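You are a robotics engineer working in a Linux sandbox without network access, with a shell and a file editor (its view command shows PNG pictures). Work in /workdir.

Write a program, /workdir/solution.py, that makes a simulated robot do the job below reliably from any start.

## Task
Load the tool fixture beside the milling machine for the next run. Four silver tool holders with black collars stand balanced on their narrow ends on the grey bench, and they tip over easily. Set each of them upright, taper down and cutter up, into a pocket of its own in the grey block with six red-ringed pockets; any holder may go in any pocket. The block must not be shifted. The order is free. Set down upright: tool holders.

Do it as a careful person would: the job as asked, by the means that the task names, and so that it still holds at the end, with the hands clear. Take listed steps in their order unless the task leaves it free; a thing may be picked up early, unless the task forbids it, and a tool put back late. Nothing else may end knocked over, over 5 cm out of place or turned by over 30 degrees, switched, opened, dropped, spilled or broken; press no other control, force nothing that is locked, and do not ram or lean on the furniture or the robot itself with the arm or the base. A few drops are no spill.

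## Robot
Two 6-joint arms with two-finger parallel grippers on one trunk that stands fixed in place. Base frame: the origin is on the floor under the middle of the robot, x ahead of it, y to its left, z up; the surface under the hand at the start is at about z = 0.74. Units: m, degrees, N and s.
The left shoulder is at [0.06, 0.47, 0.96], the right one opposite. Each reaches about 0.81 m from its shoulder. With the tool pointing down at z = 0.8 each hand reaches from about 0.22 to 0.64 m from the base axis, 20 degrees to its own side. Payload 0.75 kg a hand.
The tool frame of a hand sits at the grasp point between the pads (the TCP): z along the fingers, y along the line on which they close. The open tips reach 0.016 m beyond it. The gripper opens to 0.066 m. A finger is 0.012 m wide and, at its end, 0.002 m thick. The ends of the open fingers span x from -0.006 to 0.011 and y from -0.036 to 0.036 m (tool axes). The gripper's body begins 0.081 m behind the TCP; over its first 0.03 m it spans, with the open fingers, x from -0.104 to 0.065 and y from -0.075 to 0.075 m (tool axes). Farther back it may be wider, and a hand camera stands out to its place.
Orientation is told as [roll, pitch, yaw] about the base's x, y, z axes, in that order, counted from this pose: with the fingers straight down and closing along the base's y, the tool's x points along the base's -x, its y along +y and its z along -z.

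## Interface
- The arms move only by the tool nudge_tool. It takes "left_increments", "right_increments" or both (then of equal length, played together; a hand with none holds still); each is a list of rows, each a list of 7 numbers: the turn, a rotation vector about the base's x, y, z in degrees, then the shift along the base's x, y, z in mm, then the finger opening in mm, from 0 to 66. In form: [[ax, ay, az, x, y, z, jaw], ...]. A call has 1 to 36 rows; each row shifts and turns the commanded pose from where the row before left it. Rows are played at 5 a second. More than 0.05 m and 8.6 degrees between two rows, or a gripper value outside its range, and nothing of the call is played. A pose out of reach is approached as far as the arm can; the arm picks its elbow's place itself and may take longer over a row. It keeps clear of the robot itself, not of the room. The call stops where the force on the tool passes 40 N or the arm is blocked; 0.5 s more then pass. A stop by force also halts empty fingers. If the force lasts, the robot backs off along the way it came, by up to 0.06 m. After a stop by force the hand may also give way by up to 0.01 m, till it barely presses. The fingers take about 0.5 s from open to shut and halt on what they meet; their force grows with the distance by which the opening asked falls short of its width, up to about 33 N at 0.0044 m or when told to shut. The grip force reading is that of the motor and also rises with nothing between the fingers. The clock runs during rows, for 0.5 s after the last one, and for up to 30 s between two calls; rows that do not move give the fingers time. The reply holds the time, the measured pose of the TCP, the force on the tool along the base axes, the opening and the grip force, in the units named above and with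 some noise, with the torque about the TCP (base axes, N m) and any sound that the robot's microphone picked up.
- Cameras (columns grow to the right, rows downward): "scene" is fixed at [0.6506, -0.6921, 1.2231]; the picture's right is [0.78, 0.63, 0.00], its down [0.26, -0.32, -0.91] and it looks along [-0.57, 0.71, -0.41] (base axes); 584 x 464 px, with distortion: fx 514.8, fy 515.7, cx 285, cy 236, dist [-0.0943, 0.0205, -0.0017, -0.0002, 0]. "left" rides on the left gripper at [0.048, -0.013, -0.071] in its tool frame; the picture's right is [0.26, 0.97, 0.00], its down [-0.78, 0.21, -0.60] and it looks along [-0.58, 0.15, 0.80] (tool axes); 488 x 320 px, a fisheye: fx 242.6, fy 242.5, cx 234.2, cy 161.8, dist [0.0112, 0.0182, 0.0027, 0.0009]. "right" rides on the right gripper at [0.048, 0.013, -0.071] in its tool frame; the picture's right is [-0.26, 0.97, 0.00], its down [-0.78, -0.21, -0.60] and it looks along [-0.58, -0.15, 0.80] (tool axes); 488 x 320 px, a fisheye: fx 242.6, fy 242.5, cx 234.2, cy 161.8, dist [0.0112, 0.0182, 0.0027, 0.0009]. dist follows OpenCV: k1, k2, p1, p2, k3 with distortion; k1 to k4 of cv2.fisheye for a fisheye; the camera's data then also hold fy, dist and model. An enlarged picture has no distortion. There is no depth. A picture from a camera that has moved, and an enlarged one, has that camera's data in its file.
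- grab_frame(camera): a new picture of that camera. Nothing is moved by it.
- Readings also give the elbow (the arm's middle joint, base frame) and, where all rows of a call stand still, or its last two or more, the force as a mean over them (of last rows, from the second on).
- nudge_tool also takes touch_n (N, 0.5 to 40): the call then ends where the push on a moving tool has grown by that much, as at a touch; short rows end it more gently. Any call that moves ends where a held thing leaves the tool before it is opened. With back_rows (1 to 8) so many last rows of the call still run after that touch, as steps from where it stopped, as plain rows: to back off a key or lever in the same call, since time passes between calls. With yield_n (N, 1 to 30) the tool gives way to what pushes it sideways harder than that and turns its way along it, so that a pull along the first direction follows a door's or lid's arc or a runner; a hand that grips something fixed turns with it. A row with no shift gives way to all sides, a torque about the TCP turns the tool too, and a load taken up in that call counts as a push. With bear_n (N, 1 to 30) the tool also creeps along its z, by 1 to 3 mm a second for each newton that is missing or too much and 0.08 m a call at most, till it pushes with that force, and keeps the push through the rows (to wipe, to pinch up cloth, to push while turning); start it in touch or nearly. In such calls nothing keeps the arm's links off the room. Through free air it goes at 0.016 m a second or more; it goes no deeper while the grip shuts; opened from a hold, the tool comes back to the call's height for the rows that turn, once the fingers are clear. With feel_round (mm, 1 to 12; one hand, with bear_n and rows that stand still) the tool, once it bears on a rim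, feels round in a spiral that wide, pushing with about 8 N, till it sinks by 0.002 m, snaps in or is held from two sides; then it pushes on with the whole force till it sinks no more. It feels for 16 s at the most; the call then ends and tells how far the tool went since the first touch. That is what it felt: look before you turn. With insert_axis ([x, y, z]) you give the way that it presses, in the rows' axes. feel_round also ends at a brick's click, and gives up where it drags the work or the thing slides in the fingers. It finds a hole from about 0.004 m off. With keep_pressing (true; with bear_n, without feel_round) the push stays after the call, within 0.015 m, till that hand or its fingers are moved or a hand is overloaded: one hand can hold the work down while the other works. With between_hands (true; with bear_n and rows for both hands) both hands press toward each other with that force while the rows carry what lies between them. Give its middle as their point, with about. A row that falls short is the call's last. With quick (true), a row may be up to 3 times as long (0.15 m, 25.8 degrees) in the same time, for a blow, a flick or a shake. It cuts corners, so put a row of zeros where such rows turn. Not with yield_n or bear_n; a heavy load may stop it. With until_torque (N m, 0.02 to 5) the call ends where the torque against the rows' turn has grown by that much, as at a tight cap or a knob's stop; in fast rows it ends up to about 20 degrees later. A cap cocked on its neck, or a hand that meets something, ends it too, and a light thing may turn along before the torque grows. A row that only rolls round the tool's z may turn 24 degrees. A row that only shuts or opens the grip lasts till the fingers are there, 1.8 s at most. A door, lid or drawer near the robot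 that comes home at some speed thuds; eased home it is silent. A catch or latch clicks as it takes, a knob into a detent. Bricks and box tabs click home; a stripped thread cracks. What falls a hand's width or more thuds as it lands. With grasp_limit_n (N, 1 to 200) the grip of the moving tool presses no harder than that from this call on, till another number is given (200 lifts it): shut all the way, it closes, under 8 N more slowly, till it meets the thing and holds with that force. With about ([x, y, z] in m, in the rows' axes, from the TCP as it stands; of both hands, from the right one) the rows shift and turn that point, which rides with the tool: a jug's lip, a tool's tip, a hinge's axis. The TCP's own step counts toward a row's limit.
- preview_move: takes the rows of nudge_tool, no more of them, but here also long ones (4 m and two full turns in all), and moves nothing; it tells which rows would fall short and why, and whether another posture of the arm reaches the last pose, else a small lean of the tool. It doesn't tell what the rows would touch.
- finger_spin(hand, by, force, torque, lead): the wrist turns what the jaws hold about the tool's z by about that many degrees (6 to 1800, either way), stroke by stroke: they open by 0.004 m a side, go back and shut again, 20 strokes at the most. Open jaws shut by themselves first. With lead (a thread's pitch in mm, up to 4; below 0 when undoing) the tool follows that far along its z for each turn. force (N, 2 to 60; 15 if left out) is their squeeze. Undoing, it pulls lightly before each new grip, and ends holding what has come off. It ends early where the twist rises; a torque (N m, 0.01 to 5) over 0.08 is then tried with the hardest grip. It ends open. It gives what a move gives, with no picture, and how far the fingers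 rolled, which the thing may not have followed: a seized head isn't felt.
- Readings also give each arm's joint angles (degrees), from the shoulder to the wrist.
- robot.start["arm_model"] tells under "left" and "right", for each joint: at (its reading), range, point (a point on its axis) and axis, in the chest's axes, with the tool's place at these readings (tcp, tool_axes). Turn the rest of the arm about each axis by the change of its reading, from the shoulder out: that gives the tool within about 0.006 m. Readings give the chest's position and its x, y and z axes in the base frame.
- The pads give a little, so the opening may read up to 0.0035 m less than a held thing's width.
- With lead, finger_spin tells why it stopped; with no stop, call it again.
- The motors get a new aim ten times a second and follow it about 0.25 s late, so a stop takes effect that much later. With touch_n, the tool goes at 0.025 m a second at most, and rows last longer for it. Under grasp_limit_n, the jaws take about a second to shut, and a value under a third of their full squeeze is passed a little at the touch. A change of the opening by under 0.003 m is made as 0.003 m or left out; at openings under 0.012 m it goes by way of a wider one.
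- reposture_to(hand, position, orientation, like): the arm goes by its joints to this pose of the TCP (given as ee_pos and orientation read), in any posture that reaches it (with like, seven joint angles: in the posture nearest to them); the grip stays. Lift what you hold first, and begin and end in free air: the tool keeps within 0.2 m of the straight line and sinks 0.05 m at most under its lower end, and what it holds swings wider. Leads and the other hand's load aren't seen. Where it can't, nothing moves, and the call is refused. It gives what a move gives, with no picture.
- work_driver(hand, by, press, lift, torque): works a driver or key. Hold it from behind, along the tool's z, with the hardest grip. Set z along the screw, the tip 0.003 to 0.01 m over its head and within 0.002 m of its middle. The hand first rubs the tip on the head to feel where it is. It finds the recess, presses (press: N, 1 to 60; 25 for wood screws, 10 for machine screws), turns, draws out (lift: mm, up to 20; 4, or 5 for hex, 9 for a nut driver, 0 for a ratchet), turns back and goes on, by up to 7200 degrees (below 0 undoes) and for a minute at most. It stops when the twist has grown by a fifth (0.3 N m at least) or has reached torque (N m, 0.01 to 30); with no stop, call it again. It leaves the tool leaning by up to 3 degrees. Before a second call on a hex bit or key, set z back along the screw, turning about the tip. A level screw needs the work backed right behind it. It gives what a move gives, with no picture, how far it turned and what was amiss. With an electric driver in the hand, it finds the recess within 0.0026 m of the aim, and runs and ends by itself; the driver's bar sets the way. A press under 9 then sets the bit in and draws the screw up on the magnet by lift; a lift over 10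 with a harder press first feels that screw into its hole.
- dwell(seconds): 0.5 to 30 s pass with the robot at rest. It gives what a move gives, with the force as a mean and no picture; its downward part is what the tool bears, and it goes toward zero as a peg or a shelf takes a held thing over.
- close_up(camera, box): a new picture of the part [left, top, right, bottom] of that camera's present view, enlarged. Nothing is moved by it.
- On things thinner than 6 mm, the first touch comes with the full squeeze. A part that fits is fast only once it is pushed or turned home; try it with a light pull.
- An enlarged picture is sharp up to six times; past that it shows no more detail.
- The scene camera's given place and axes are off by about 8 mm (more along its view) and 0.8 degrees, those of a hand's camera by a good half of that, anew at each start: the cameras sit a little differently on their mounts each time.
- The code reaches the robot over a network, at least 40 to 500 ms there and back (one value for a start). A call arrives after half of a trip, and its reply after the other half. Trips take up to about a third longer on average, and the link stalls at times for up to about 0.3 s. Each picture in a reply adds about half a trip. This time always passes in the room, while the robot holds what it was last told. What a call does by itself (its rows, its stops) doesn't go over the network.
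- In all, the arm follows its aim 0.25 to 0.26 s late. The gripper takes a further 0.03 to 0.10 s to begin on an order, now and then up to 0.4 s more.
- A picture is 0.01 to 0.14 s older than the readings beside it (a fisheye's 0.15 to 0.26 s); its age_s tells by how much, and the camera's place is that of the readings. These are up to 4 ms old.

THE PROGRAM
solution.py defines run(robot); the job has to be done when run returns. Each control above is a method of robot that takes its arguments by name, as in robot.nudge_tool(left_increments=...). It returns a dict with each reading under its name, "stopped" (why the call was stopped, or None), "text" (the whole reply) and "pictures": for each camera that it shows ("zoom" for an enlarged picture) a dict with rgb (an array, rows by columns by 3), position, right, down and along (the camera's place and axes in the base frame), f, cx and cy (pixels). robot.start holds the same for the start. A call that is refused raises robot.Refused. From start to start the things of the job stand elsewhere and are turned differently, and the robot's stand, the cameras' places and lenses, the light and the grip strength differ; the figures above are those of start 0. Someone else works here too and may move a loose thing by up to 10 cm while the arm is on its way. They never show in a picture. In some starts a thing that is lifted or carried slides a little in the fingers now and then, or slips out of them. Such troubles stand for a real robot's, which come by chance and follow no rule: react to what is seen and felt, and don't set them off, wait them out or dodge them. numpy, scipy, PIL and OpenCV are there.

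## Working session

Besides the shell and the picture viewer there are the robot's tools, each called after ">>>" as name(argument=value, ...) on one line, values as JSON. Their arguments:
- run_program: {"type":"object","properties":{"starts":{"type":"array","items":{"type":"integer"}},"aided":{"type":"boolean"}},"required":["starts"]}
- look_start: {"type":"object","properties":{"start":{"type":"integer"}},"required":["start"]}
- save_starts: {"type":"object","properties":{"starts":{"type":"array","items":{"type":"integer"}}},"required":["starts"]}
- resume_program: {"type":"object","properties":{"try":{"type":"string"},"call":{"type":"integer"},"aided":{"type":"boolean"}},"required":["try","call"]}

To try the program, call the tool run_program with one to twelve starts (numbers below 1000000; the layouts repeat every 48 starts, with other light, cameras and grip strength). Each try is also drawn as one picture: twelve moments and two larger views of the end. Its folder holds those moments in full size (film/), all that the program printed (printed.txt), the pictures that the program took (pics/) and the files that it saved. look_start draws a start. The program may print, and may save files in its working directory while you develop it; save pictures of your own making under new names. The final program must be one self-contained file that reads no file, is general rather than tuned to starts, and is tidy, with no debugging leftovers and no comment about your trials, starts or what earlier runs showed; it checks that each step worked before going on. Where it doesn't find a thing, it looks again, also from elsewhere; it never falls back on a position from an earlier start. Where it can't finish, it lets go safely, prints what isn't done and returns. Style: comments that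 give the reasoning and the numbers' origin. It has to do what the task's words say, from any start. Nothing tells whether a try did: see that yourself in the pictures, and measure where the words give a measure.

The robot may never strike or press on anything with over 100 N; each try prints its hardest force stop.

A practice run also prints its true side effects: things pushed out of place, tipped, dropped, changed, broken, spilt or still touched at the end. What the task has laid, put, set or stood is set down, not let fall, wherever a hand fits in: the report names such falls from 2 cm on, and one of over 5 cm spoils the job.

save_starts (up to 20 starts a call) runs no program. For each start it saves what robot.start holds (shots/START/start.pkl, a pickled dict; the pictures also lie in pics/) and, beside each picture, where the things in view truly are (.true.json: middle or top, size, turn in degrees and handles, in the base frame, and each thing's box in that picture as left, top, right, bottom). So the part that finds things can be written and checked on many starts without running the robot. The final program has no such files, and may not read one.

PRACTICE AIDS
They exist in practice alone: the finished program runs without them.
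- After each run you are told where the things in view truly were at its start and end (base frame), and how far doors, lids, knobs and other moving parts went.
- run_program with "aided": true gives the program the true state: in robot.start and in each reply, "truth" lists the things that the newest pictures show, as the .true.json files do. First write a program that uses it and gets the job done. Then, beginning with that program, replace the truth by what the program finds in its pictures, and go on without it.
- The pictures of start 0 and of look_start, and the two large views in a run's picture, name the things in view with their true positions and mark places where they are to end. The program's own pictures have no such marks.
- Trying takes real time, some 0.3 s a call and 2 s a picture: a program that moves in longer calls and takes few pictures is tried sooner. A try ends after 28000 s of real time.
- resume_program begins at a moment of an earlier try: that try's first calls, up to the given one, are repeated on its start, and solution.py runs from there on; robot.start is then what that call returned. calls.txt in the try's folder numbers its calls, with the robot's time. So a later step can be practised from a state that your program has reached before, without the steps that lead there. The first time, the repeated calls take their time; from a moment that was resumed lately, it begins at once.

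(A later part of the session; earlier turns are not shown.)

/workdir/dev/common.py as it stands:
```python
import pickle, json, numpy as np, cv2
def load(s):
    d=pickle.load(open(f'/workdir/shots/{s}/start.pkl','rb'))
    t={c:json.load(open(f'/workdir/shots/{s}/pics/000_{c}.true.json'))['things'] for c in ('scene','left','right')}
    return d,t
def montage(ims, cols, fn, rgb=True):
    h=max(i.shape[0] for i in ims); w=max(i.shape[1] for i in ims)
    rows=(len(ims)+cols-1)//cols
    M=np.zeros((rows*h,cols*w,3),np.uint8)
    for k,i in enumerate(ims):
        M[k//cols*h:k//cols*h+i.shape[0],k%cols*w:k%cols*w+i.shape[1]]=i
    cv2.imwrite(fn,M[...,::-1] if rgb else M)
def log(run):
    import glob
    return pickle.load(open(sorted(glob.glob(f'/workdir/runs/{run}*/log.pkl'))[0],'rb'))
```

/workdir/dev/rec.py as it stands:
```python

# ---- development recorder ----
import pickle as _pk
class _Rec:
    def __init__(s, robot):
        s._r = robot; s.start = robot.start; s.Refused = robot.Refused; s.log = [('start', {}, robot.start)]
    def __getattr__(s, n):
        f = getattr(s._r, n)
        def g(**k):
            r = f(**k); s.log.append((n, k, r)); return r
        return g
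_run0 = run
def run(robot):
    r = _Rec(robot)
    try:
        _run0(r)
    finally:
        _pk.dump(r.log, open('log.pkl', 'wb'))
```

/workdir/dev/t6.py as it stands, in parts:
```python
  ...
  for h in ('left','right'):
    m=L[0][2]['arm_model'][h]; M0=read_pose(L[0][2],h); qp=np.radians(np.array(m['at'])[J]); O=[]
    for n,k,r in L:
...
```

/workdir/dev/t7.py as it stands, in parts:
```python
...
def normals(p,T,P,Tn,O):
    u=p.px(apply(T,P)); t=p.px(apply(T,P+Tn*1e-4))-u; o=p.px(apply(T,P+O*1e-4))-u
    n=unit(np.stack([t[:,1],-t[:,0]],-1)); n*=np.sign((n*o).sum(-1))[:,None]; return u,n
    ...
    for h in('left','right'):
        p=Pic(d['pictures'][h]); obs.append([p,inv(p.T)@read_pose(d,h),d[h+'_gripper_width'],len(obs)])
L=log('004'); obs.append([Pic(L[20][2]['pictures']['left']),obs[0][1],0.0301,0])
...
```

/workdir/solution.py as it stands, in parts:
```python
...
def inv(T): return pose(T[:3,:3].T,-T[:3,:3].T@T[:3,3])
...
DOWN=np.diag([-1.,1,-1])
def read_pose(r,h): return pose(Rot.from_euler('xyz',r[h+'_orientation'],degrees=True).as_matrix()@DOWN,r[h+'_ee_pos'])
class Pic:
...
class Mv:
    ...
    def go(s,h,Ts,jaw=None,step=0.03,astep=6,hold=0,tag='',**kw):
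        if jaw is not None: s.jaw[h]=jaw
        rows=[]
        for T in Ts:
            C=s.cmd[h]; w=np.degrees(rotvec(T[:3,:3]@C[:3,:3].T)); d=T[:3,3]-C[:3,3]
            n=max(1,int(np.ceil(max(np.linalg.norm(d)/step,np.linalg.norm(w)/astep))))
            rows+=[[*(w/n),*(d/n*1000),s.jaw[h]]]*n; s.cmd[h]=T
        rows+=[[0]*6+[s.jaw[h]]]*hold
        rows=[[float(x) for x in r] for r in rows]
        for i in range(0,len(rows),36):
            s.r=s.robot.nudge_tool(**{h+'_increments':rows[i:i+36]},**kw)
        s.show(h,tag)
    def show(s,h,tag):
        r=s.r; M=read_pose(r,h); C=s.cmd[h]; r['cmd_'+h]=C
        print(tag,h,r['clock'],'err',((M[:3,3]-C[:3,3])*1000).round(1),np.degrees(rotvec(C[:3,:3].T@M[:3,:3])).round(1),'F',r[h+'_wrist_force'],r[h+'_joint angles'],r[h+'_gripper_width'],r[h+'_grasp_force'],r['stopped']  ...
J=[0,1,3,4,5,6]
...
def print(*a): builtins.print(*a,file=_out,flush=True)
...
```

```bash
mkdir -p /workdir/dev/src; cd /workdir/dev/src; cat > a_base.py <<'E'
"""Sets four tool holders upright into the pockets of the rack.

Seeing: the known outlines of the rack, the holders and the fingers are fitted
to the edges in the pictures. One Kalman filter turns these fits into the places
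of the things and the errors of the cameras and of the arms' joint readings.

Planning: an arm reaches far pockets only with its tool tilted outward, so a
search picks the order, the arm, the tilt and the pockets that leave most room.

Moving: the hand is steered by the filter's pose, with the joints' friction made
up for. Every grasp, lift and seating is checked before the next step.

Units: m, radians and N; a pose is a 4 x 4 matrix.
"""
import functools
import heapq
import itertools

import cv2
import numpy as np
from scipy.spatial import ConvexHull
from scipy.spatial.transform import Rotation

MM, DEG = 0.001, np.pi / 180
UP = np.array([0.0, 0.0, 1.0])
BENCH = 0.74                              # given with the task
WORK_AREA = ((0.13, 0.68), (-0.68, 0.52))  # x and y of the bench that the arms reach
HOLDER_COUNT = 4

# The rack, measured in enlarged pictures: 2 x 3 rings that touch each other,
# flush with its top. Its frame lies in the middle of the rings' upper faces.
RACK_HEIGHT, RACK_HALF = 70 * MM, np.array([100, 110]) * MM
RING_OUTER, RING_INNER, RING_DEPTH = 34.9 * MM, 17 * MM, 22 * MM
POCKETS = np.array([[x, y, 0] for x in (-35, 35) for y in (-70, 0, 70)]) * MM

# A holder, measured likewise, as (height, radius) from its foot, where its frame
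# lies: pull stud, taper, flange, black neck, black nut, and the thickest cutter.
PROFILE = np.array([
    (0, 5.5), (6, 5.5), (10, 3.5), (19.4, 3.5), (19.5, 8.8), (64.9, 15.9), (65, 23),
    (84, 23), (84.1, 13), (109.9, 13), (110, 16), (128, 16), (132, 5), (162, 5)]) * MM
FLANGE_UNDERSIDE, NUT_MIDDLE, NUT_WIDTH = 65 * MM, 119 * MM, 32 * MM
# Balls (height, radius) that cover a holder, for clearances and lines of sight.
BALLS = np.array([(6, 7), (22, 10), (40, 13), (56, 16), (75, 24), (98, 15), (119, 18),
                  (138, 7), (148, 7), (158, 7)]) * MM
JAW_OPEN = 66 * MM


# ---------------------------------------------------------------- geometry

def unit(v):
    return v / np.maximum(np.linalg.norm(v, axis=-1, keepdims=True), 1e-12)


def spin(axis, angle):
    """Rotation matrices about the x, y or z axis (0, 1, 2)."""
    turn = np.zeros(np.shape(angle) + (3, 3))
    i, j = (axis + 1) % 3, (axis + 2) % 3
    turn[..., axis, axis] = 1
    turn[..., i, i] = turn[..., j, j] = np.cos(angle)
    turn[..., j, i] = np.sin(angle)
    turn[..., i, j] = -turn[..., j, i]
    return turn


def pose(turn=np.eye(3), place=(0, 0, 0)):
    out = np.zeros(np.broadcast_shapes(np.shape(turn)[:-2], np.shape(place)[:-1]) + (4, 4))
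    out[..., :3, :3], out[..., :3, 3], out[..., 3, 3] = turn, place, 1
    return out


def shift(place):
    return pose(place=place)


def inverse(frame):
    return np.linalg.inv(frame)


def apply(frame, points):
    """Points (n x 3) carried by one pose or by a stack of poses."""
    return points @ np.swapaxes(frame[..., :3, :3], -1, -2) + frame[..., None, :3, 3]


def from_vector(v):
    """The pose for six numbers: a shift and a rotation vector."""
    return pose(Rotation.from_rotvec(v[..., 3:]).as_matrix(), v[..., :3])


def to_vector(frame):
    turn = Rotation.from_matrix(frame[..., :3, :3]).as_rotvec()
    return np.concatenate([frame[..., :3, 3], turn], -1)


def on_axis(frame, heights):
    """The points at these heights on a frame's z axis."""
    return apply(frame, np.outer(heights, UP))


def lean(frame):
    """The angle between a frame's z axis and the vertical."""
    return np.arccos(np.clip(frame[..., 2, 2], -1, 1))


def wrap(angle):
    return (angle + np.pi) % (2 * np.pi) - np.pi


class Solid:
    """A convex body, given by its corners in mm."""

    def __init__(self, corners):
        self.corners = np.array(list(corners), float) * MM
        faces = np.unique(ConvexHull(self.corners).equations.round(7), axis=0)
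        self.normals, self.offsets = faces[:, :3], faces[:, 3]

    def distance(self, points):
        """Exact before a face, too small (so on the safe side) near an edge."""
        return (points @ self.normals.T + self.offsets).max(-1)

    def hides(self, eye, points):
        start = self.normals @ eye + self.offsets
        rate = (points - eye) @ self.normals.T
        crossing = -start / np.where(rate == 0, 1e-12, rate)
        enters = np.where(rate < 0, crossing, 0).max(-1)
        leaves = np.where(rate >= 0, crossing, 1).min(-1)
        return (enters > 0) & (enters < np.minimum(leaves, 1))


def box(xs, ys, zs):
    return Solid(itertools.product(xs, ys, zs))


@functools.lru_cache(maxsize=None)
def gripper_solids(opening_mm):
    """The gripper in its tool frame, from the task's figures and from pictures."""
    solids = [box((-25, 28), (-75, 75), (-112, -70)),      # rails
              box((-35, 35), (-35, 35), (-225, -110)),     # motor and wrist
              box((-120, -30), (-25, 25), (-150, -95)),    # bracket on its back
              box((32, 66), (-32, 32), (-95, -56))]        # hand camera
    for side in (-1, 1):
        pad = side * (opening_mm / 2 + np.array([0, 3, 5, 26, 42]))
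        solids.append(Solid([*itertools.product((-2, 10), pad[:2], [16]),
                             *itertools.product((-22, 22), pad[2:4], [-40])]))
        solids.append(box((-28, 31), pad[[1, 4]], (-72, -36)))
    return solids

E
cat > b_vision.py <<'E'

# ---------------------------------------------------------------- pictures

class Picture:
    """One picture, its lens, and the pose that the robot gives for its camera."""

    def __init__(self, camera, data):
        self.camera = camera
        self.rgb = np.asarray(data["rgb"], np.float32)
        axes = np.array([data["right"], data["down"], data["along"]]).T
        self.given_pose = pose(Rotation.from_matrix(axes).as_matrix(), data["position"])
        self.focal = np.array([data["f"], data.get("fy", data["f"])])
        self.centre = np.array([data["cx"], data["cy"]])
        self.model, self.dist = data.get("model"), data.get("dist")
        self.size = np.array(self.rgb.shape[1::-1])

    def project(self, points):
        """Pixels of points given in the camera's frame."""
        k = self.dist
        if self.model == "fisheye":
            off = np.linalg.norm(points[..., :2], axis=-1, keepdims=True) + 1e-12
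            angle = np.arctan2(off, points[..., 2:])
            gain = np.polyval([*k[3::-1], 1], angle * angle)
            return points[..., :2] * (angle * gain / off) * self.focal + self.centre
        flat = points[..., :2] / np.maximum(points[..., 2:], 1e-4)
        if k is not None:
            x, y = flat[..., 0], flat[..., 1]
            r2 = np.minimum(x * x + y * y, 1)  # the polynomial holds within the view only
            gain = 1 + r2 * (k[0] + r2 * (k[1] + r2 * k[4]))
            gain = gain + 2 * (k[2] * y + k[3] * x) * (r2 < 1)
            flat = np.stack([x * gain + k[3] * r2, y * gain + k[2] * r2], -1)
        return flat * self.focal + self.centre

    def contains(self, pixels, border=4):
        return ((pixels > border) & (pixels < self.size - 1 - border)).all(-1)

    @functools.cached_property
    def darkness(self):
        """Minus the log of the brightness: its differences don't depend on the light."""
        return -np.log(cv2.GaussianBlur(self.rgb.mean(-1), (0, 0), 0.6) + 10)

    @functools.cached_property
    def redness(self):
        """About 1 on the rings' lit faces, less on their walls, 0 on grey or orange."""
        red, green, blue = np.moveaxis(self.rgb, -1, 0)
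        excess = np.maximum(red - (green + blue) / 2 - np.abs(green - blue), 0)
        clear = excess[(excess > 0.25 * red) & (excess > 20)]
        return excess / np.float32(np.percentile(clear, 70) if clear.size > 50 else 100)


def sample(image, pixels):
    """Values of an image at a two-dimensional array of pixels; NaN outside it."""
    pixels = np.clip(pixels, -9, 9999).astype(np.float32)
    return np.concatenate([  # remap takes at most 32767 rows at a time
        cv2.remap(image, pixels[i:i + 30000], None, cv2.INTER_LINEAR,
                  borderMode=cv2.BORDER_CONSTANT, borderValue=(np.nan,) * 3)
        for i in range(0, len(pixels), 30000)])


# ---------------------------------------------------------------- outlines
# An outline is an array with a row per edge point: its place, the edge's
# direction, a step across the edge to the outside, and 1 where the inside is
# known to be the darker (or redder) side, else 0.

def outline_rows(points, along, outward, signed):
    return np.column_stack([*np.broadcast_arrays(points, along, outward),
                            np.full(len(points), float(signed))])


def step_across(rows, eye, length):
    """Makes the outward steps square to the line of sight, and this long."""
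    across = unit(np.cross(rows[:, 3:6], rows[:, :3] - eye))
    rows[:, 6:9] = length * across * np.sign((across * rows[:, 6:9]).sum(-1, keepdims=True))
    return rows


def circle(count, start=0.0):
    return spin(2, start + np.arange(count) * 2 * np.pi / count)[:, :, 0]


def rack_outline(eye):
    out = circle(24, 7.5 * DEG)
    rows = np.concatenate([
        outline_rows(middle + out * radius, np.cross(UP, out), out * step, True)
        for middle in POCKETS for radius, step in ((RING_OUTER, 6 * MM), (RING_INNER, -8 * MM))])
    # No edge shows where two rings touch.
    second = np.sort(np.linalg.norm(rows[:, None, :3] - POCKETS, axis=-1))[:, 1]
    return rows[second > RING_OUTER + 6 * MM]


def holder_outline(eye):
    """The rims and the side lines of a holder that can be seen from the eye."""
    bearing, away = np.arctan2(eye[1], eye[0]), np.hypot(eye[0], eye[1])
    parts = []
    # Rims: height, radius, which way along the axis is outside, black inside.
    for height, radius, face, black in (
            (128, 16, 1, True), (110, 16, -1, True), (84.2, 13, -1, True), (84, 23, 1, False),
            (77.5, 23, 1, False), (71, 23, 1, False), (65, 23, -1, False), (19.5, 8.8, -1, False)):
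        out = circle(2 * round(radius * 0.7), bearing)
        points = (out * radius + UP * height) * MM
        front = ((eye - points) * out).sum(-1) > 0
        outward = out + UP * face
        if radius == 13:      # the neck's foot: black above it, the flange below
            keep, outward = front, out * 0 - UP
        elif black:           # black on black shows nothing, so only the skyline counts
            keep = front != (face * (eye[2] - height * MM) > 0)
            if face > 0:      # from a low angle the nut's cone and the cutter rise over it
                keep &= eye[2] - height * MM > 0.4 * away
        else:
            keep = front | (height in (84, 65))
        parts.append(outline_rows(points, np.cross(UP, out), outward, black)[keep])
    # Side lines: their two ends, the number of points, black inside. The neck
    # bears a white label, so either of its sides may be the darker one.
    for low, high, count, black in ((111.5, 126.5, 8, True), (87, 108, 8, False),
                                    (79, 83, 2, False), (66, 70, 2, False),
                                    (22, 62, 12, False), (11, 18, 3, False), (1, 5, 2, False)):
        heights = np.linspace(low, high, count) * MM
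        radii = np.interp(heights, *PROFILE.T)
        slope = (radii[-1] - radii[0]) / (heights[-1] - heights[0])
        grazing = (radii[0] + slope * (eye[2] - heights[0])) / max(away, 1e-6)
        if abs(grazing) < 0.8:
            for side in (-1, 1):
                out = circle(1, bearing + side * np.arccos(grazing))
                points = out * radii[:, None] + np.outer(heights, UP)
                parts.append(outline_rows(points, UP + slope * out, out, black))
    rows = np.concatenate(parts)
    # Walk from each point toward the eye, to drop those behind the holder itself.
    walk = rows[:, None, :3] + (unit(eye - rows[:, :3])[:, None]
                                * np.arange(2, 130, 3)[:, None] * MM)
    within = np.interp(walk[..., 2], *PROFILE.T, left=0, right=0) - 0.2 * MM
    behind = (np.hypot(walk[..., 0], walk[..., 1]) < within).any(-1)
    return step_across(rows[~behind], eye, 2.5 * MM)


def finger_outline(eye):
    """The ends of the open fingers (tool frame), as measured in hand pictures."""
    parts = []
    for side in (-1, 1):
        for start, end, count, outward in (
                ((7.5, 0, 14.5), (0.6, 0, 14.5), 6, (0, -1, 0)),          # tip
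                ((-1.5, 0.2, 12.5), (-14.9, 3.8, -25.5), 14, (0, -1, 0)),  # far side of the pad
                ((9.2, 2.6, 13), (15.1, 14.4, -15.5), 14, (1, 0, 1))):     # back
            mirror = np.array([1, side, 1])
            points = (np.linspace(start, end, count) * MM + [0, JAW_OPEN / 2, 0]) * mirror
            parts.append(outline_rows(points, unit(points[-1] - points[0]), outward * mirror, True))
    return step_across(np.concatenate(parts), eye, 1.5 * MM)


# ---------------------------------------------------------------- matching

def contrast(picture, rows, frames, red):
    """How well an outline's edges show (at most 1), for poses in the camera's frame."""
    image = picture.redness if red else picture.darkness
    inner, outer = (sample(image, picture.project(apply(frames, rows[:, :3] + way * rows[:, 6:9])))
                    for way in (-1, 1))
    if red:  # a ring's face lies over 0.8, its walls and all else under 0.6
        return np.nan_to_num(np.clip(inner, 0.6, 0.8) - np.clip(outer, 0.6, 0.8)).mean(-1) * 5
    # A step of a third in brightness is a full edge. Edges of either sign are
    # common in clutter and count half.
    step = np.clip(np.nan_to_num(inner - outer) * 3, -1, 1)
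    signed = rows[:, 9] > 0
    return np.where(signed, step, np.abs(step) / 2).sum(-1) / np.where(signed, 1, 0.5).sum()


def find_edges(picture, rows, frame, red, reach):
    """Seeks an edge within reach (pixels) across each point of an outline.

    Returns where it lies, its normal, and whether there is one."""
    here, ahead, outside = (picture.project(apply(frame, rows[:, :3] + step))
                            for step in (0, rows[:, 3:6] * 1e-4, rows[:, 6:9] * 0.05))
    normal = unit((ahead - here)[:, ::-1] * [1, -1])
    normal *= np.sign((normal * (outside - here)).sum(-1, keepdims=True))
    offsets = np.arange(-2 * np.ceil(reach) - 3, 2 * np.ceil(reach) + 4) / 2
    line = here[:, None] + offsets[:, None] * normal[:, None]
    image = picture.redness if red else picture.rgb
    sideways = unit(ahead - here)[:, None]  # three lines side by side, against grain
    values = sum(sample(image, line + k * sideways) for k in (-1, 0, 1)) / 3
    rise = np.nan_to_num(values[:, 4:] - values[:, :-4])
    if red:
        strength = -rise * (values[:, :-4] > 0.6) / 0.15
    else:
        level = np.nan_to_num(values).mean((1, 2))[:, None]
        strength = np.sqrt((rise ** 2).mean(-1)) / (2 + 0.03 * level)
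        strength[(rows[:, 9:] > 0) & (rise.sum(-1) < 0)] *= 0.4
    before, peak, after = strength[:, :-2], strength[:, 1:-1], strength[:, 2:]
    offsets = offsets[3:-3]
    is_edge = (peak > 1) & (peak >= before) & (peak >= after)
    merit = is_edge * np.sqrt(np.clip(peak, 0, 6)) * np.exp(-(offsets / reach) ** 2)
    best = np.arange(len(rows)), merit.argmax(-1)
    curve = np.minimum(before[best] - 2 * peak[best] + after[best], -1e-6)
    offset = offsets[best[1]] + np.clip((before[best] - after[best]) / curve / 4, -0.25, 0.25)
    return here + offset[:, None] * normal, normal, is_edge[best]


class Thing:
    """A rack, holder or pair of fingers. Its pose is base times a small correction
    that the filter keeps; base is in the tool frame of the arm that has it, if any."""

    def __init__(self, outline):
        self.outline, self.red = outline, outline is rack_outline
        self.base, self.arm = np.eye(4), None


class Fit:
    """A thing's pose in a camera's frame, from an expected pose and its covariance.

    contrast and share (of the outline's points that lie on an edge) tell how well
    it fits; weight and pull are the normal equations of those edges at that pose."""

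    DRAWS = np.random.default_rng(0).normal(size=(1200, 6))

    def __init__(self, picture, thing, expected, spread, visible):
        self.frame, self.count, self.contrast, self.share = expected, 0, 0.0, 0.0
        prior = np.linalg.inv(spread)
        # Poses are drawn from the covariance, then ever closer round the best one.
        offset = np.zeros(6)
        for scale, count in ((1.4, 1200), (0.5, 400), (0.2, 300)):
            rows = visible(self.frame)
            if len(rows) < 15:
                return
            tries = offset + scale * self.DRAWS[:count] @ np.linalg.cholesky(spread).T
            tries[0] = offset
            merit = contrast(picture, rows, expected @ from_vector(tries), thing.red)
            offset = tries[(merit - 0.003 * ((tries @ prior) * tries).sum(-1)).argmax()]
            self.frame = expected @ from_vector(offset)
        pixels_per_mm = picture.focal[0] * MM / np.median(
            np.linalg.norm(apply(self.frame, rows[:, :3]), axis=-1))
        for reach_mm, least in ((3, 3), (2, 2.5), (1.5, 2), (1, 1.5), (1, 1.5)):
            reach = max(reach_mm * pixels_per_mm, least)
            rows = visible(self.frame)
            if len(rows) < 15:
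                return
            edges, normal, found = find_edges(picture, rows, self.frame, thing.red, reach)
            for _ in range(3):
                nudged = self.frame @ from_vector(np.vstack([np.zeros(6), np.eye(6) * 1e-5]))
                misses = ((picture.project(apply(nudged, rows[:, :3])) - edges) * normal).sum(-1)
                miss, slope = misses[0], (misses[1:] - misses[0]) / 1e-5
                # Edges are good to half a pixel, but neighbours err alike: at most
                # 40 count as independent. Far ones are likely other things' edges.
                trust = found / (1 + (3 * miss / reach) ** 2) ** 2 * min(1, 40 / len(rows)) / 0.25
                self.weight, self.pull = (slope * trust) @ slope.T, -(slope * trust) @ miss
                offset = to_vector(inverse(expected) @ self.frame)
                step = np.linalg.solve(self.weight + prior, self.pull - prior @ offset)
                self.frame = self.frame @ from_vector(step)
                self.pull -= self.weight @ step
        self.count = len(rows)
        self.share = np.mean(found & (np.abs(miss) < reach / 2))
        self.contrast = contrast(picture, rows, self.frame[None], thing.red)[0]
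        self.surprise = np.sqrt(offset @ prior @ offset)

E
cat > c_filter.py <<'E'

# ---------------------------------------------------------------- estimation

def sigmas(mm, degrees):
    return np.concatenate([np.broadcast_to(mm, 3) * MM, np.broadcast_to(degrees, 3) * DEG])


class Filter:
    """An iterated Kalman filter whose state is made of named blocks of six numbers."""

    def __init__(self):
        self.blocks, self.state, self.covariance = {}, np.zeros(0), np.zeros((0, 0))

    def __getitem__(self, key):
        return self.state[self.blocks[key]]

    def reset(self, key, sigma):
        if key not in self.blocks:
            self.blocks[key] = len(self.state) + np.arange(6)
            self.state = np.pad(self.state, (0, 6))
            self.covariance = np.pad(self.covariance, (0, 6))
        block = self.blocks[key]
        self.state[block] = self.covariance[block] = self.covariance[:, block] = 0
        self.loosen(key, sigma)

    def loosen(self, key, sigma):
        self.covariance[self.blocks[key], self.blocks[key]] += np.square(sigma)

    def forget(self, key):
        keep = np.delete(np.arange(len(self.state)), self.blocks.pop(key))
        self.state, self.covariance = self.state[keep], self.covariance[np.ix_(keep, keep)]
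        self.blocks = {name: 6 * i + np.arange(6) for i, name in enumerate(self.blocks)}

    def linearise(self, predict, keys, about):
        """The predicted pose as an offset from about, and its slopes by the state."""
        columns = np.concatenate([self.blocks[key] for key in keys])
        frames = [predict()]
        for column in columns:
            self.state[column] += 1e-6
            frames.append(predict())
            self.state[column] -= 1e-6
        offsets = to_vector(inverse(about) @ np.array(frames))
        slopes = np.zeros((6, len(self.state)))
        slopes[:, columns] = (offsets[1:] - offsets[0]).T / 1e-6
        return offsets[0], slopes

    def update(self, predict, keys, fit, noise):
        """Takes in a fit, which may well leave some directions open."""
        before = self.state.copy()
        for _ in range(3):
            offset, slopes = self.linearise(predict, keys, fit.frame)
            offset = offset + slopes @ (before - self.state)
            spread = slopes @ self.covariance @ slopes.T + noise
            gain = self.covariance @ slopes.T @ np.linalg.inv(np.eye(6) + fit.weight @ spread)
            self.state = before + gain @ (fit.pull - fit.weight @ offset)
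        self.covariance -= gain @ fit.weight @ slopes @ self.covariance
        self.covariance = (self.covariance + self.covariance.T) / 2

E
cat > d_arm.py <<'E'

# ---------------------------------------------------------------- arms

class Trouble(Exception):
    """A step didn't work."""


class Arm:
    """One arm. Its six angles are: the bearing of its plane, the rise of the upper
    arm, the bend of the elbow, and the roll, bend and roll of the wrist."""

    TOOL_AXES = spin(1, 90 * DEG)  # the tool's z lies along the last link
    # arm_model's ranges in these terms, less a margin. The elbow keeps from full
    # stretch and the wrist from straight, where small steps need wide swings.
    LOWEST = np.array([-150, 12, 24, -135, 14, -160]) * DEG
    HIGHEST = np.array([150, 135, 150, 135, 120, 160]) * DEG
    # How far a joint trails its aim either way, measured in slow moves to and fro.
    FRICTION = np.array([0.15, 0.8, 0.45, 0.15, 0.27, 0.1]) * DEG
    # How far a joint yields to a holder's weight, per metre of lever.
    YIELD = np.array([0, 1.0, 1.2, 3.0, 6.0, 10.0]) * DEG

    def __init__(self, robot, side, estimate):
        self.robot, self.side, self.estimate = robot, side, estimate
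        start, model = robot.start, robot.start["arm_model"][side]
        points = np.array([model["point"][i] for i in (1, 3, 5)] + [model["tcp"]])
        self.lengths = np.linalg.norm(np.diff(points, axis=0), axis=1)
        self.shoulder = points[0] + np.round(start["chest position"], 3)
        self.read(start)
        self.camera_mount = inverse(self.forward(self.angles)) @ Picture(
            side, start["pictures"][side]).given_pose
        self.aim, self.jaw, self.load = self.angles.copy(), JAW_OPEN, 0.0
        # Per joint, aim - angle = lag[0] + lag[1] * (the way it last moved).
        self.lag = np.stack([np.zeros(6), self.FRICTION], -1)
        self.lag_covariance = np.array([np.diag([DEG, f / 4]) ** 2 for f in self.FRICTION])
        # The readings' errors act like fixed offsets of the joints, largest in the
        # wrist. The sizes, here and of the camera's mount, follow the task's figures.
        estimate.reset((side, "joints"), np.array([0.9, 0.6, 0.6, 2.2, 1.8, 3.0]) * DEG)
        estimate.reset((side, "mount"), sigmas((3, 3, 5), 0.35))
        estimate.reset((side, "sag"), np.array([0.05, 0.3, 0.3, 0.5, 0.7, 0.5]) * DEG)
        self.fingers = Thing(finger_outline)
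        self.fingers.arm = self
        estimate.reset(self.fingers, np.zeros(6))

    def forward(self, angles):
        q = np.moveaxis(angles, -1, 0)
        upper = spin(2, q[0]) @ spin(1, -q[1])
        fore = upper @ spin(1, q[2])
        hand = fore @ spin(0, q[3]) @ spin(1, q[4]) @ spin(0, q[5])
        reach = sum(length * link[..., 0] for length, link in zip(self.lengths, (upper, fore, hand)))
        return pose(hand @ self.TOOL_AXES, self.shoulder + reach)

    def backward(self, tool):
        """The angles for tool poses; out of reach, the elbow comes out straight."""
        upper, fore, hand = self.lengths
        wrist = tool[..., :3, 3] - hand * tool[..., :3, 2] - self.shoulder
        span = np.linalg.norm(wrist, axis=-1)
        bearing = np.arctan2(wrist[..., 1], wrist[..., 0])
        bend = np.arccos(np.clip((span ** 2 - upper ** 2 - fore ** 2) / (2 * upper * fore), -1, 1))
        rise = np.arcsin(wrist[..., 2] / span) + np.arctan2(fore * np.sin(bend),
                                                            upper + fore * np.cos(bend))
        rest = spin(1, rise - bend) @ spin(2, -bearing) @ tool[..., :3, :3] @ self.TOOL_AXES.T
        return np.stack([bearing, rise, bend, np.arctan2(rest[..., 1, 0], -rest[..., 2, 0]),
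                         np.arccos(np.clip(rest[..., 0, 0], -1, 1)),
                         np.arctan2(rest[..., 0, 1], rest[..., 0, 2])], -1)

    def offsets(self):
        return self.estimate[self.side, "joints"] + self.load * self.estimate[self.side, "sag"]

    def tool(self):
        """Where the tool truly is."""
        return self.forward(self.angles + self.offsets())

    def margin(self, tools):
        """How far the joints stay within their ranges at these poses."""
        angles = self.backward(tools) - self.offsets()
        return np.minimum(angles - self.LOWEST, self.HIGHEST - angles).min(-1)

    def read(self, reply):
        turn = Rotation.from_euler("xyz", reply[self.side + "_orientation"], degrees=True)
        self.angles = self.backward(pose(turn.as_matrix() @ spin(1, np.pi),
                                         reply[self.side + "_ee_pos"]))
        self.opening = reply[self.side + "_gripper_width"]
        self.force = np.array(reply[self.side + "_wrist_force"])

    def yielding(self, angles):
        """The extra aim with which the joints bear a holder."""
        heights = self.forward(angles + np.vstack([np.zeros(6), np.eye(6) * 1e-5]))[:, 2, 3]
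        return self.YIELD * (heights[1:] - heights[0]) / 1e-5

    def follow(self, tools, step, load=None, rest=0):
        """Takes the tool through closely spaced true poses, by step (m) a row."""
        old_load, self.load = self.load, self.load if load is None else load
        path = np.vstack([self.angles, self.backward(tools) - self.offsets()])
        path = self.paced(path, step)
        # Each joint's aim leads it by its friction, on the side to which it moves.
        way = (self.aim - self.angles - old_load * self.yielding(self.angles) - self.lag[:, 0])
        way = np.clip(way / self.lag[:, 1], -1, 1)
        aims, run = [], np.zeros(6)
        for last, angles in zip(path, path[1:]):
            change = angles - last
            way = np.clip(way + change / (0.06 * DEG), -1, 1)
            run = np.where(run * change < 0, change, run + change)
            aims.append(angles + self.lag[:, 0] + self.lag[:, 1] * way
                        + self.load * self.yielding(angles))
        self.send(aims + aims[-1:] * rest, [self.jaw] * (len(aims) + rest))
        drift = 0.05 * DEG + 0.01 * np.abs(path[-1] - path[0]).max() + abs(self.load - old_load) * 0.3 * DEG
        self.learn_lag(way, np.abs(run) > 0.12 * DEG, drift)

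    def paced(self, path, step):
        """Joint angles row by row along a path, easing in and out."""
        moves = to_vector(inverse(self.forward(path[:-1])) @ self.forward(path[1:]))
        # A row turns the tool by 5 degrees at most (the limit is 8.6), a joint by 8.
        rows = np.max([np.linalg.norm(moves[:, :3], axis=1) / step,
                       np.linalg.norm(moves[:, 3:], axis=1) / (5 * DEG),
                       np.abs(np.diff(path, axis=0)).max(1) / (8 * DEG)], axis=0)
        rows = np.concatenate([[0], np.cumsum(rows + 1e-9)])
        speeds = np.convolve(np.ones(int(np.ceil(rows[-1]))), np.ones(3 if rows[-1] > 1 else 1))
        times = np.concatenate([[0], np.cumsum(speeds)]) / speeds.sum() * rows[-1]
        return np.stack([np.interp(times, rows, joint) for joint in path.T], -1)

    def learn_lag(self, way, moved, drift):
        """A small Kalman filter per joint, on how far it has stopped from its aim."""
        seen = self.aim - self.angles - self.load * self.yielding(self.angles)
        self.lag_covariance[:, 0, 0] += drift ** 2
        for joint in np.flatnonzero(moved):
            slopes, covariance = np.array([1, way[joint]]), self.lag_covariance[joint]
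            gain = covariance @ slopes / (slopes @ covariance @ slopes + (0.07 * DEG) ** 2)
            self.lag[joint] += gain * (seen[joint] - slopes @ self.lag[joint])
            covariance -= np.outer(gain, slopes @ covariance)
        self.lag[:, 1] = np.clip(self.lag[:, 1], 0.4 * self.FRICTION, 1.6 * self.FRICTION)

    def send(self, aims, jaws):
        """Plays joint aims and openings as rows, 36 to a call."""
        for first in range(0, len(aims), 36):
            chunk = np.vstack([self.aim, *aims[first:first + 36]])
            frames = self.forward(chunk)
            turns = Rotation.from_matrix(frames[1:, :3, :3] @ frames[:-1, :3, :3].swapaxes(1, 2))
            rows = np.column_stack([turns.as_rotvec(degrees=True),
                                    np.diff(frames[:, :3, 3], axis=0) / MM,
                                    np.round(np.array(jaws[first:first + 36]) / MM, 1)])
            reply = self.robot.nudge_tool(**{self.side + "_increments": rows.tolist()})
            self.read(reply)
            self.aim, self.jaw = chunk[-1], rows[-1, 6] * MM
            if reply["stopped"]:
                self.aim = self.angles.copy()
                self.lag_covariance[:, 0, 0] += DEG ** 2
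                raise Trouble(f"the {self.side} arm was stopped: {reply['stopped']}")

    def grip(self, *openings):
        """Moves the fingers through these openings, a row each, with the arm still."""
        self.send([self.aim] * len(openings), openings)

    def line(self, target, step, **options):
        self.follow(straight(self.tool(), target), step, **options)

    def settle(self, target, within, tries=3, point=(0, 0, 0)):
        """Corrects the pose until a point of the tool is in place; tells what is left."""
        for left in range(tries, -1, -1):
            miss = np.linalg.norm((self.tool() - target) @ [*point, 1])
            if miss < within or not left:
                return miss
            self.line(target, 6 * MM, rest=1)


def straight(start, end, count=12):
    """Poses on the straight way between two poses, without the first."""
    move = to_vector(inverse(start) @ end)
    return start @ from_vector(np.outer(np.linspace(0, 1, count + 1)[1:], move))

E
cat > e_world.py <<'E'

# ---------------------------------------------------------------- the cell

class Cell:
    """What is known of the rack, the holders and the arms, and the looking for it."""

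    def __init__(self, robot):
        self.robot, self.estimate = robot, Filter()
        self.estimate.reset(("scene", "mount"), sigmas((5, 5, 9), 0.7))
        self.arms = {side: Arm(robot, side, self.estimate) for side in ("left", "right")}
        self.overview = Picture("scene", robot.start["pictures"]["scene"])
        self.rack, self.holders = None, []

    def where(self, thing):
        frame = thing.base @ from_vector(self.estimate[thing])
        return thing.arm.tool() @ frame if thing.arm else frame

    def put(self, thing, frame, sigma, arm=None):
        """Takes a thing to be at this pose from now on, riding with the arm if given."""
        thing.base, thing.arm = inverse(arm.tool()) @ frame if arm else frame, arm
        self.estimate.reset(thing, sigma)

    def camera(self, name):
        arm = self.arms.get(name)
        given = arm.tool() @ arm.camera_mount if arm else self.overview.given_pose
        return given @ from_vector(self.estimate[name, "mount"])

    def take(self, name):
        """A new picture. A hand camera's pose also tells where its arm has crept to."""
        picture = Picture(name, self.robot.grab_frame(camera=name)["pictures"][name])
        if name in self.arms:
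            arm = self.arms[name]
            arm.angles = arm.backward(picture.given_pose @ inverse(arm.camera_mount))
        return picture

    def enlarge(self, points):
        """The scene camera's enlarged picture round these points, if it has them in view."""
        view = self.overview
        pixels = view.project(apply(inverse(self.camera("scene")), points))
        low = np.maximum(pixels.min(0) - 14, 0)
        high = np.minimum(pixels.max(0) + 14, view.size - 1)
        if (high - low).min() < 20:
            return None
        reply = self.robot.close_up(camera="scene", box=[int(v) for v in (*low, *high)])
        return Picture("scene", reply["pictures"]["zoom"])

    def in_sight(self, picture, points, thing=None):
        """Which points (camera's frame) the grippers and the other holders leave in view."""
        camera = self.camera(picture.camera)
        seen = picture.contains(picture.project(points)) & (points[:, 2] > 0)
        for arm in self.arms.values():
            if thing is arm.fingers:
                return seen
        for arm in self.arms.values():
            to_tool = inverse(arm.tool()) @ camera
            for solid in gripper_solids(round(arm.opening / MM))[4 * (picture.camera == arm.side):]:
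                seen &= ~solid.hides(to_tool[:3, 3], apply(to_tool, points))
        rays, ranges = unit(points), np.linalg.norm(points, axis=-1, keepdims=True)
        for other in self.holders:
            if other is not thing:
                balls = on_axis(inverse(camera) @ self.where(other), BALLS[:, 0])
                along = rays @ balls.T
                aside = (balls ** 2).sum(-1) - along ** 2
                seen &= ~((aside < BALLS[:, 1] ** 2) & (along > 0) & (along < ranges)).any(-1)
        return seen

    def match(self, picture, thing):
        """Fits a thing near where it is expected. Returns the fit, and a function
        that hands it to the filter."""
        keys = [thing, (picture.camera, "mount")]
        for arm in {thing.arm, self.arms.get(picture.camera)} - {None}:
            keys += [(arm.side, "joints"), (arm.side, "sag")]

        def predict():
            return inverse(self.camera(picture.camera)) @ self.where(thing)

        def visible(frame):
            rows = thing.outline(inverse(frame)[:3, 3])
            return rows[self.in_sight(picture, apply(frame, rows[:, :3]), thing)]

        expected = predict()
        _, slopes = self.estimate.linearise(predict, keys, expected)
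        # What the model leaves out (play in the joints, errors of the shapes): 0.5 mm
        # and 0.2 degrees, and 0.5 % of the range since blur changes apparent sizes.
        sight = np.append(inverse(expected)[:3, 3], np.zeros(3)) * 0.005
        noise = np.diag(sigmas(0.5, 0.2) ** 2) + np.outer(sight, sight)
        spread = slopes @ self.estimate.covariance @ slopes.T + noise
        fit = Fit(picture, thing, expected, spread, visible)
        return fit, functools.partial(self.estimate.update, predict, keys, fit, noise)

    def see(self, picture, thing):
        """Updates a thing from a picture. True if it is there, False if it isn't, and
        None if too little of its place is in view to tell."""
        if picture is None:
            return None
        fit, accept = self.match(picture, thing)
        if fit.count < (50 if thing.red else 30):
            return None
        if fit.share < 0.55 or fit.contrast < 0.4:
            return False
        accept()
        return True

    def find_rack(self, picture):
        """Seeks the six rings over the whole bench, in a view as from straight above."""
        to_camera = inverse(self.camera(picture.camera))
        cell = 3 * MM
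        radius = np.hypot(*np.mgrid[-12:13, -12:13]) * cell
        ring, hole = (radius > RING_INNER) & (radius < RING_OUTER), radius < RING_INNER
        pattern = (ring / ring.sum() - hole / hole.sum()).astype(np.float32)
        grid = bench_grid(cell, BENCH + RACK_HEIGHT)
        red = sample(picture.redness, picture.project(apply(to_camera, grid)))
        rings = cv2.filter2D(np.clip(np.nan_to_num(red), 0.6, 0.8) * 5, -1, pattern)
        rings = cv2.dilate(rings, np.ones((3, 3)))  # the view's scale is a little off
        options = []
        for turn in spin(2, np.arange(0, 180, 3) * DEG):
            steps = np.round(POCKETS @ turn.T / cell).astype(int)
            total = sum(np.roll(rings, -step[:2], (0, 1)) for step in steps)
            options.append((total.max(), pose(turn, grid.reshape(-1, 3)[total.argmax()])))
        merit, frame = max(options, key=lambda option: option[0])
        rack = Thing(rack_outline)
        self.put(rack, frame, sigmas((15, 15, 0.5), (0.1, 0.1, 4)))
        fit, accept = self.match(picture, rack)
        # Two thirds of the rings would also fit a rack that stands one row further on.
        if fit.share * fit.count > 0.7 * len(rack_outline(UP)):
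            accept()
            if self.rack:
                self.estimate.forget(self.rack)
            self.rack = rack
            return True
        self.estimate.forget(rack)
        return False

    def likely_holders(self, picture, frames, most):
        """The poses, among many, at which a picture looks most like a holder."""
        to_camera = inverse(self.camera(picture.camera))
        # Turn each about its axis to face the camera; then all that are seen
        # from the same angle to their axis share one outline.
        views = to_camera @ frames
        nuts = on_axis(views, [NUT_MIDDLE])[:, 0]
        eyes = -np.einsum("nji,nj->ni", views[:, :3, :3], nuts)
        views = views @ pose(spin(2, np.arctan2(eyes[:, 1], eyes[:, 0])))
        # A quick sieve: the nut is dark all across, and darker than the flange.
        probes = np.array([(12, -9, 119), (12, 9, 119), (16, 0, 119),
                           (8, -18, 84), (8, 18, 84), (22, 0, 80)]) * MM
        dark = sample(picture.darkness, picture.project(apply(views, probes)))
        chosen = np.flatnonzero(dark[:, :3].min(1) - np.median(dark[:, 3:], axis=1) > 0.2)
        chosen = chosen[self.in_sight(picture, nuts[chosen])]
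        slant = np.round(np.arccos(unit(eyes[chosen])[:, 2]) / (6 * DEG))
        merit = np.zeros(len(frames))
        for value in np.unique(slant):
            group = chosen[slant == value]
            away = np.median(np.linalg.norm(eyes[group], axis=1))
            rows = holder_outline(spin(1, value * 6 * DEG)[:, 2] * away + UP * NUT_MIDDLE)
            merit[group] = contrast(picture, rows, views[group], False)
        best = []
        while len(best) < most and merit.max() > 0.35:
            best.append(frames[merit.argmax()])
            apart = np.linalg.norm(np.cross(nuts, unit(nuts[merit.argmax()])), axis=1)
            merit[apart < 20 * MM] = 0
        return best

    def find_standing(self, picture):
        """Adds the holders that a picture shows standing where none is known."""
        frames = shift(bench_grid(3 * MM, BENCH).reshape(-1, 3))
        for frame in self.likely_holders(picture, frames, 7):
            self.admit(picture, frame, sigmas((10, 10, 0.5), (0.1, 0.1, 0)))

    def admit(self, picture, frame, sigma):
        """Adds a holder at about this pose, if there is room and the picture bears it out."""
        middle = on_axis(frame, [80 * MM])
        if any(np.linalg.norm(on_axis(self.where(other), [80 * MM]) - middle) < 35 * MM
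               for other in self.holders):
            return
        holder = Thing(holder_outline)
        self.put(holder, frame, sigma)
        fit, accept = self.match(picture, holder)
        if fit.count > 45 and fit.share > 0.6 and fit.contrast > 0.5:
            accept()
            self.holders.append(holder)
        else:
            self.estimate.forget(holder)


def bench_grid(cell, height):
    xs, ys = (np.arange(low, high, cell) for low, high in WORK_AREA)
    return np.stack(np.broadcast_arrays(xs[:, None], ys, height), -1)

E
cd ..; cat > mk.sh <<'E'
#!/bin/sh
# mk.sh [dev|final]
cd /workdir/dev; cat src/*.py > sol.py
if [ "$1" = final ]; then cp sol.py ../solution.py; elif [ "$1" = dev ]; then cat sol.py $2 hooks.py rec.py > ../solution.py; fi
E
chmod +x mk.sh; ./mk.sh; cat > v1.py <<'E'
from common import *; from sol import *; import sol, time, sys
class R: pass
fits=[]; m0=Cell.match
def match(s,p,t):
    f,a=m0(s,p,t); fits.append((f,(s.camera(p.camera)@f.frame))); return f,a
Cell.match=match
good=[];bad=[]
for s in range(int(sys.argv[1]),int(sys.argv[2])):
    d,t=load(s); r=R(); r.start=d; t0=time.time(); c=Cell(r)
    H=np.array([x['centre'][:2] for x in t['scene'] if x['name']=='tool holder']); rk=[x for x in t['scene'] if 'rack' in x['name']][0]
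    P={n:Picture(n,p) for n,p in d['pictures'].items()}; line=f'{s}'
    ff=lambda:'%d/%.2f/%.2f'%(fits[-1][0].count,fits[-1][0].share,fits[-1][0].contrast)
    for h in c.arms: line+=f" F{c.see(P[h],c.arms[h].fingers)!s:.1}"
    line+=f" rack {c.find_rack(P['scene'])!s:.1} "+ff()
    if not c.rack: print(line); continue
    for h in c.arms: line+=f" {h[0]}{c.see(P[h],c.rack)!s:.1} "+ff()
    for n in ('scene','left','right'):
        for x in c.holders: c.see(P[n],x)
        k=len(fits); c.find_standing(P[n]); line+=f' {len(c.holders)}'
        for f,W in fits[k:]:
            e=np.linalg.norm(H-W[:2,3],axis=1).min(); (good if e<0.035 else bad).append((s,n,f.count,round(f.share,2),round(float(f.contrast),2),round(e,3)))
    print(line,'err',int(np.linalg.norm(c.where(c.rack)[:2,3]-rk['centre'][:2])*1000),[int(np.linalg.norm(H-c.where(x)[:2,3],axis=1).min()*1000) for x in c.holders],round(time.time()-t0,1))
print('worst good',[tuple(map(str,g)) for g in sorted(good,key=lambda g:g[3]+g[4])[:8]].__repr__().replace("'",""))
print('best bad',[tuple(map(str,g)) for g in sorted(bad,key=lambda g:-g[3]-g[4])[:8]].__repr__().replace("'",""))
E
export OMP_NUM_THREADS=1 OPENBLAS_NUM_THREADS=1; python3 v1.py 0 18 > o1 2>&1 & python3 v1.py 18 36 > o2 2>&1; wait; cat o1 o2
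```

```text
0 FT FT rack T 232/0.93/0.98 lT 127/0.91/0.95 rT 232/0.77/1.00 4 4 4 err 3 [6, 4, 2, 3] 1.8
1 FT FT rack F 232/0.27/0.47
2 FT FT rack T 232/0.99/1.00 lN 0/0.00/0.00 rT 197/0.83/0.99 3 3 3 err 9 [10, 8, 10] 1.5
3 FT FT rack F 232/0.19/0.38
4 FT FT rack F 232/0.70/0.57
5 FT FT rack F 232/0.27/0.37
6 FT FT rack F 232/0.39/0.43
7 FT FT rack F 232/0.28/0.31
8 FT FT rack F 232/0.28/0.49
9 FT FT rack F 232/0.13/0.36
10 FT FT rack T 232/0.94/0.90 lT 151/0.70/0.77 rT 215/0.61/0.97 4 4 4 err 5 [5, 4, 3, 4] 1.9
11 FT FT rack T 232/0.95/0.98 lN 35/0.83/0.80 rF 225/0.55/1.00 4 4 4 err 4 [5, 4, 5, 7] 1.6
12 FT FT rack F 232/0.26/0.40
13 FT FT rack F 232/0.10/0.17
14 FT FT rack F 232/0.33/0.40
15 FT FT rack F 232/0.30/0.30
16 FT FT rack F 232/0.53/0.55
17 FT FT rack F 232/0.25/0.42
worst good [(2, scene, 171, 0.72, 0.47, 0.011), (0, scene, 163, 0.65, 0.55, 0.007), (0, scene, 165, 0.83, 0.5, 0.003), (11, scene, 135, 0.73, 0.68, 0.011), (10, scene, 160, 0.81, 0.63, 0.004), (11, scene, 171, 0.85, 0.6, 0.011), (10, scene, 165, 0.85, 0.7, 0.001), (10, scene, 169, 0.82, 0.74, 0.001)]
best bad [(11, right, 98, 0.37, 0.54, 0.266), (0, right, 125, 0.3, 0.56, 0.217), (0, right, 131, 0.32, 0.53, 0.163), (0, right, 125, 0.33, 0.51, 0.23), (0, right, 116, 0.26, 0.58, 0.182), (0, scene, 171, 0.3, 0.5, 0.198), (10, scene, 119, 0.38, 0.42, 0.288), (2, right, 127, 0.27, 0.51, 0.095)]
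18 FT FT rack F 232/0.44/0.48
19 FT FT rack T 232/0.93/0.98 lN 0/0.00/0.00 rT 229/0.63/1.00 5 5 5 err 5 [9, 6, 4, 3, 6] 2.0
20 FT FT rack T 232/0.96/1.00 lT 109/0.63/0.89 rT 209/0.64/1.00 3 4 4 err 0 [1, 1, 2, 2] 2.0
21 FT FT rack F 232/0.22/0.40
22 FT FT rack F 232/0.25/0.37
23 FT FT rack F 232/0.22/0.42
24 FT FT rack F 232/0.30/0.37
25 FT FT rack T 232/0.91/0.94 lT 137/0.81/0.94 rT 232/0.69/1.00 4 4 5 err 5 [9, 7, 8, 8, 3] 1.9
26 FT FT rack F 232/0.19/0.35
27 FT FT rack F 232/0.29/0.44
28 FT FT rack F 232/0.22/0.48
29 FT FT rack F 232/0.50/0.56
30 FT FT rack F 232/0.22/0.40
31 FT FT rack F 232/0.36/0.47
32 FT FT rack F 232/0.23/0.29
33 FT FT rack T 232/0.94/0.98 lT 65/0.82/0.92 rT 171/0.59/0.99 1 3 4 err 5 [6, 5, 5, 5] 1.7
34 FT FT rack F 232/0.22/0.45
35 FT FT rack F 232/0.33/0.45
worst good [(20, scene, 94, 0.31, 0.41, 0.028), (33, scene, 171, 0.81, 0.4, 0.002), (19, scene, 171, 0.64, 0.62, 0.01), (25, scene, 171, 0.8, 0.55, 0.004), (25, scene, 105, 0.78, 0.63, 0.003), (19, scene, 163, 0.77, 0.65, 0.016), (20, left, 118, 0.73, 0.7, 0.002), (25, right, 145, 0.77, 0.69, 0.004)]
best bad [(20, right, 91, 0.36, 0.54, 0.206), (33, right, 98, 0.39, 0.51, 0.252), (25, right, 125, 0.38, 0.51, 0.157), (25, right, 115, 0.38, 0.49, 0.233), (33, scene, 171, 0.4, 0.46, 0.146), (19, right, 123, 0.3, 0.54, 0.098), (19, right, 125, 0.31, 0.52, 0.142), (33, right, 98, 0.33, 0.48, 0.207)]
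```

```bash
cd /workdir/dev; cat > v2.py <<'E'
from common import *; from sol import *
ims=[]
for s,n in ((1,'scene'),(3,'scene'),(13,'scene'),(15,'scene'),(32,'scene'),(11,'right')):
    d,t=load(s); p=Picture(n,d['pictures'][n]); b=np.maximum([x for x in t[n] if 'rack' in x['name']][0]['box'],0)
    red,green,blue=np.moveaxis(p.rgb,-1,0)
    gate=np.clip((red-np.maximum(green,blue))/(0.3*red+3),0,1)
    br=p.rgb.mean(-1); f=br*gate; f/=np.percentile(br[b[1]:b[3],b[0]:b[2]][gate[b[1]:b[3],b[0]:b[2]]==1],70)
    for im in (p.rgb.astype(np.uint8),)+tuple(cv2.applyColorMap(np.clip(x*200,0,255).astype(np.uint8),cv2.COLORMAP_JET)[...,::-1] for x in (p.redness,f)):
        ims.append(cv2.resize(im[b[1]:b[3],b[0]:b[2]],(280,200)))
montage(ims,6,'a.png')
E
python3 v2.py
```

```text
(no output)
```

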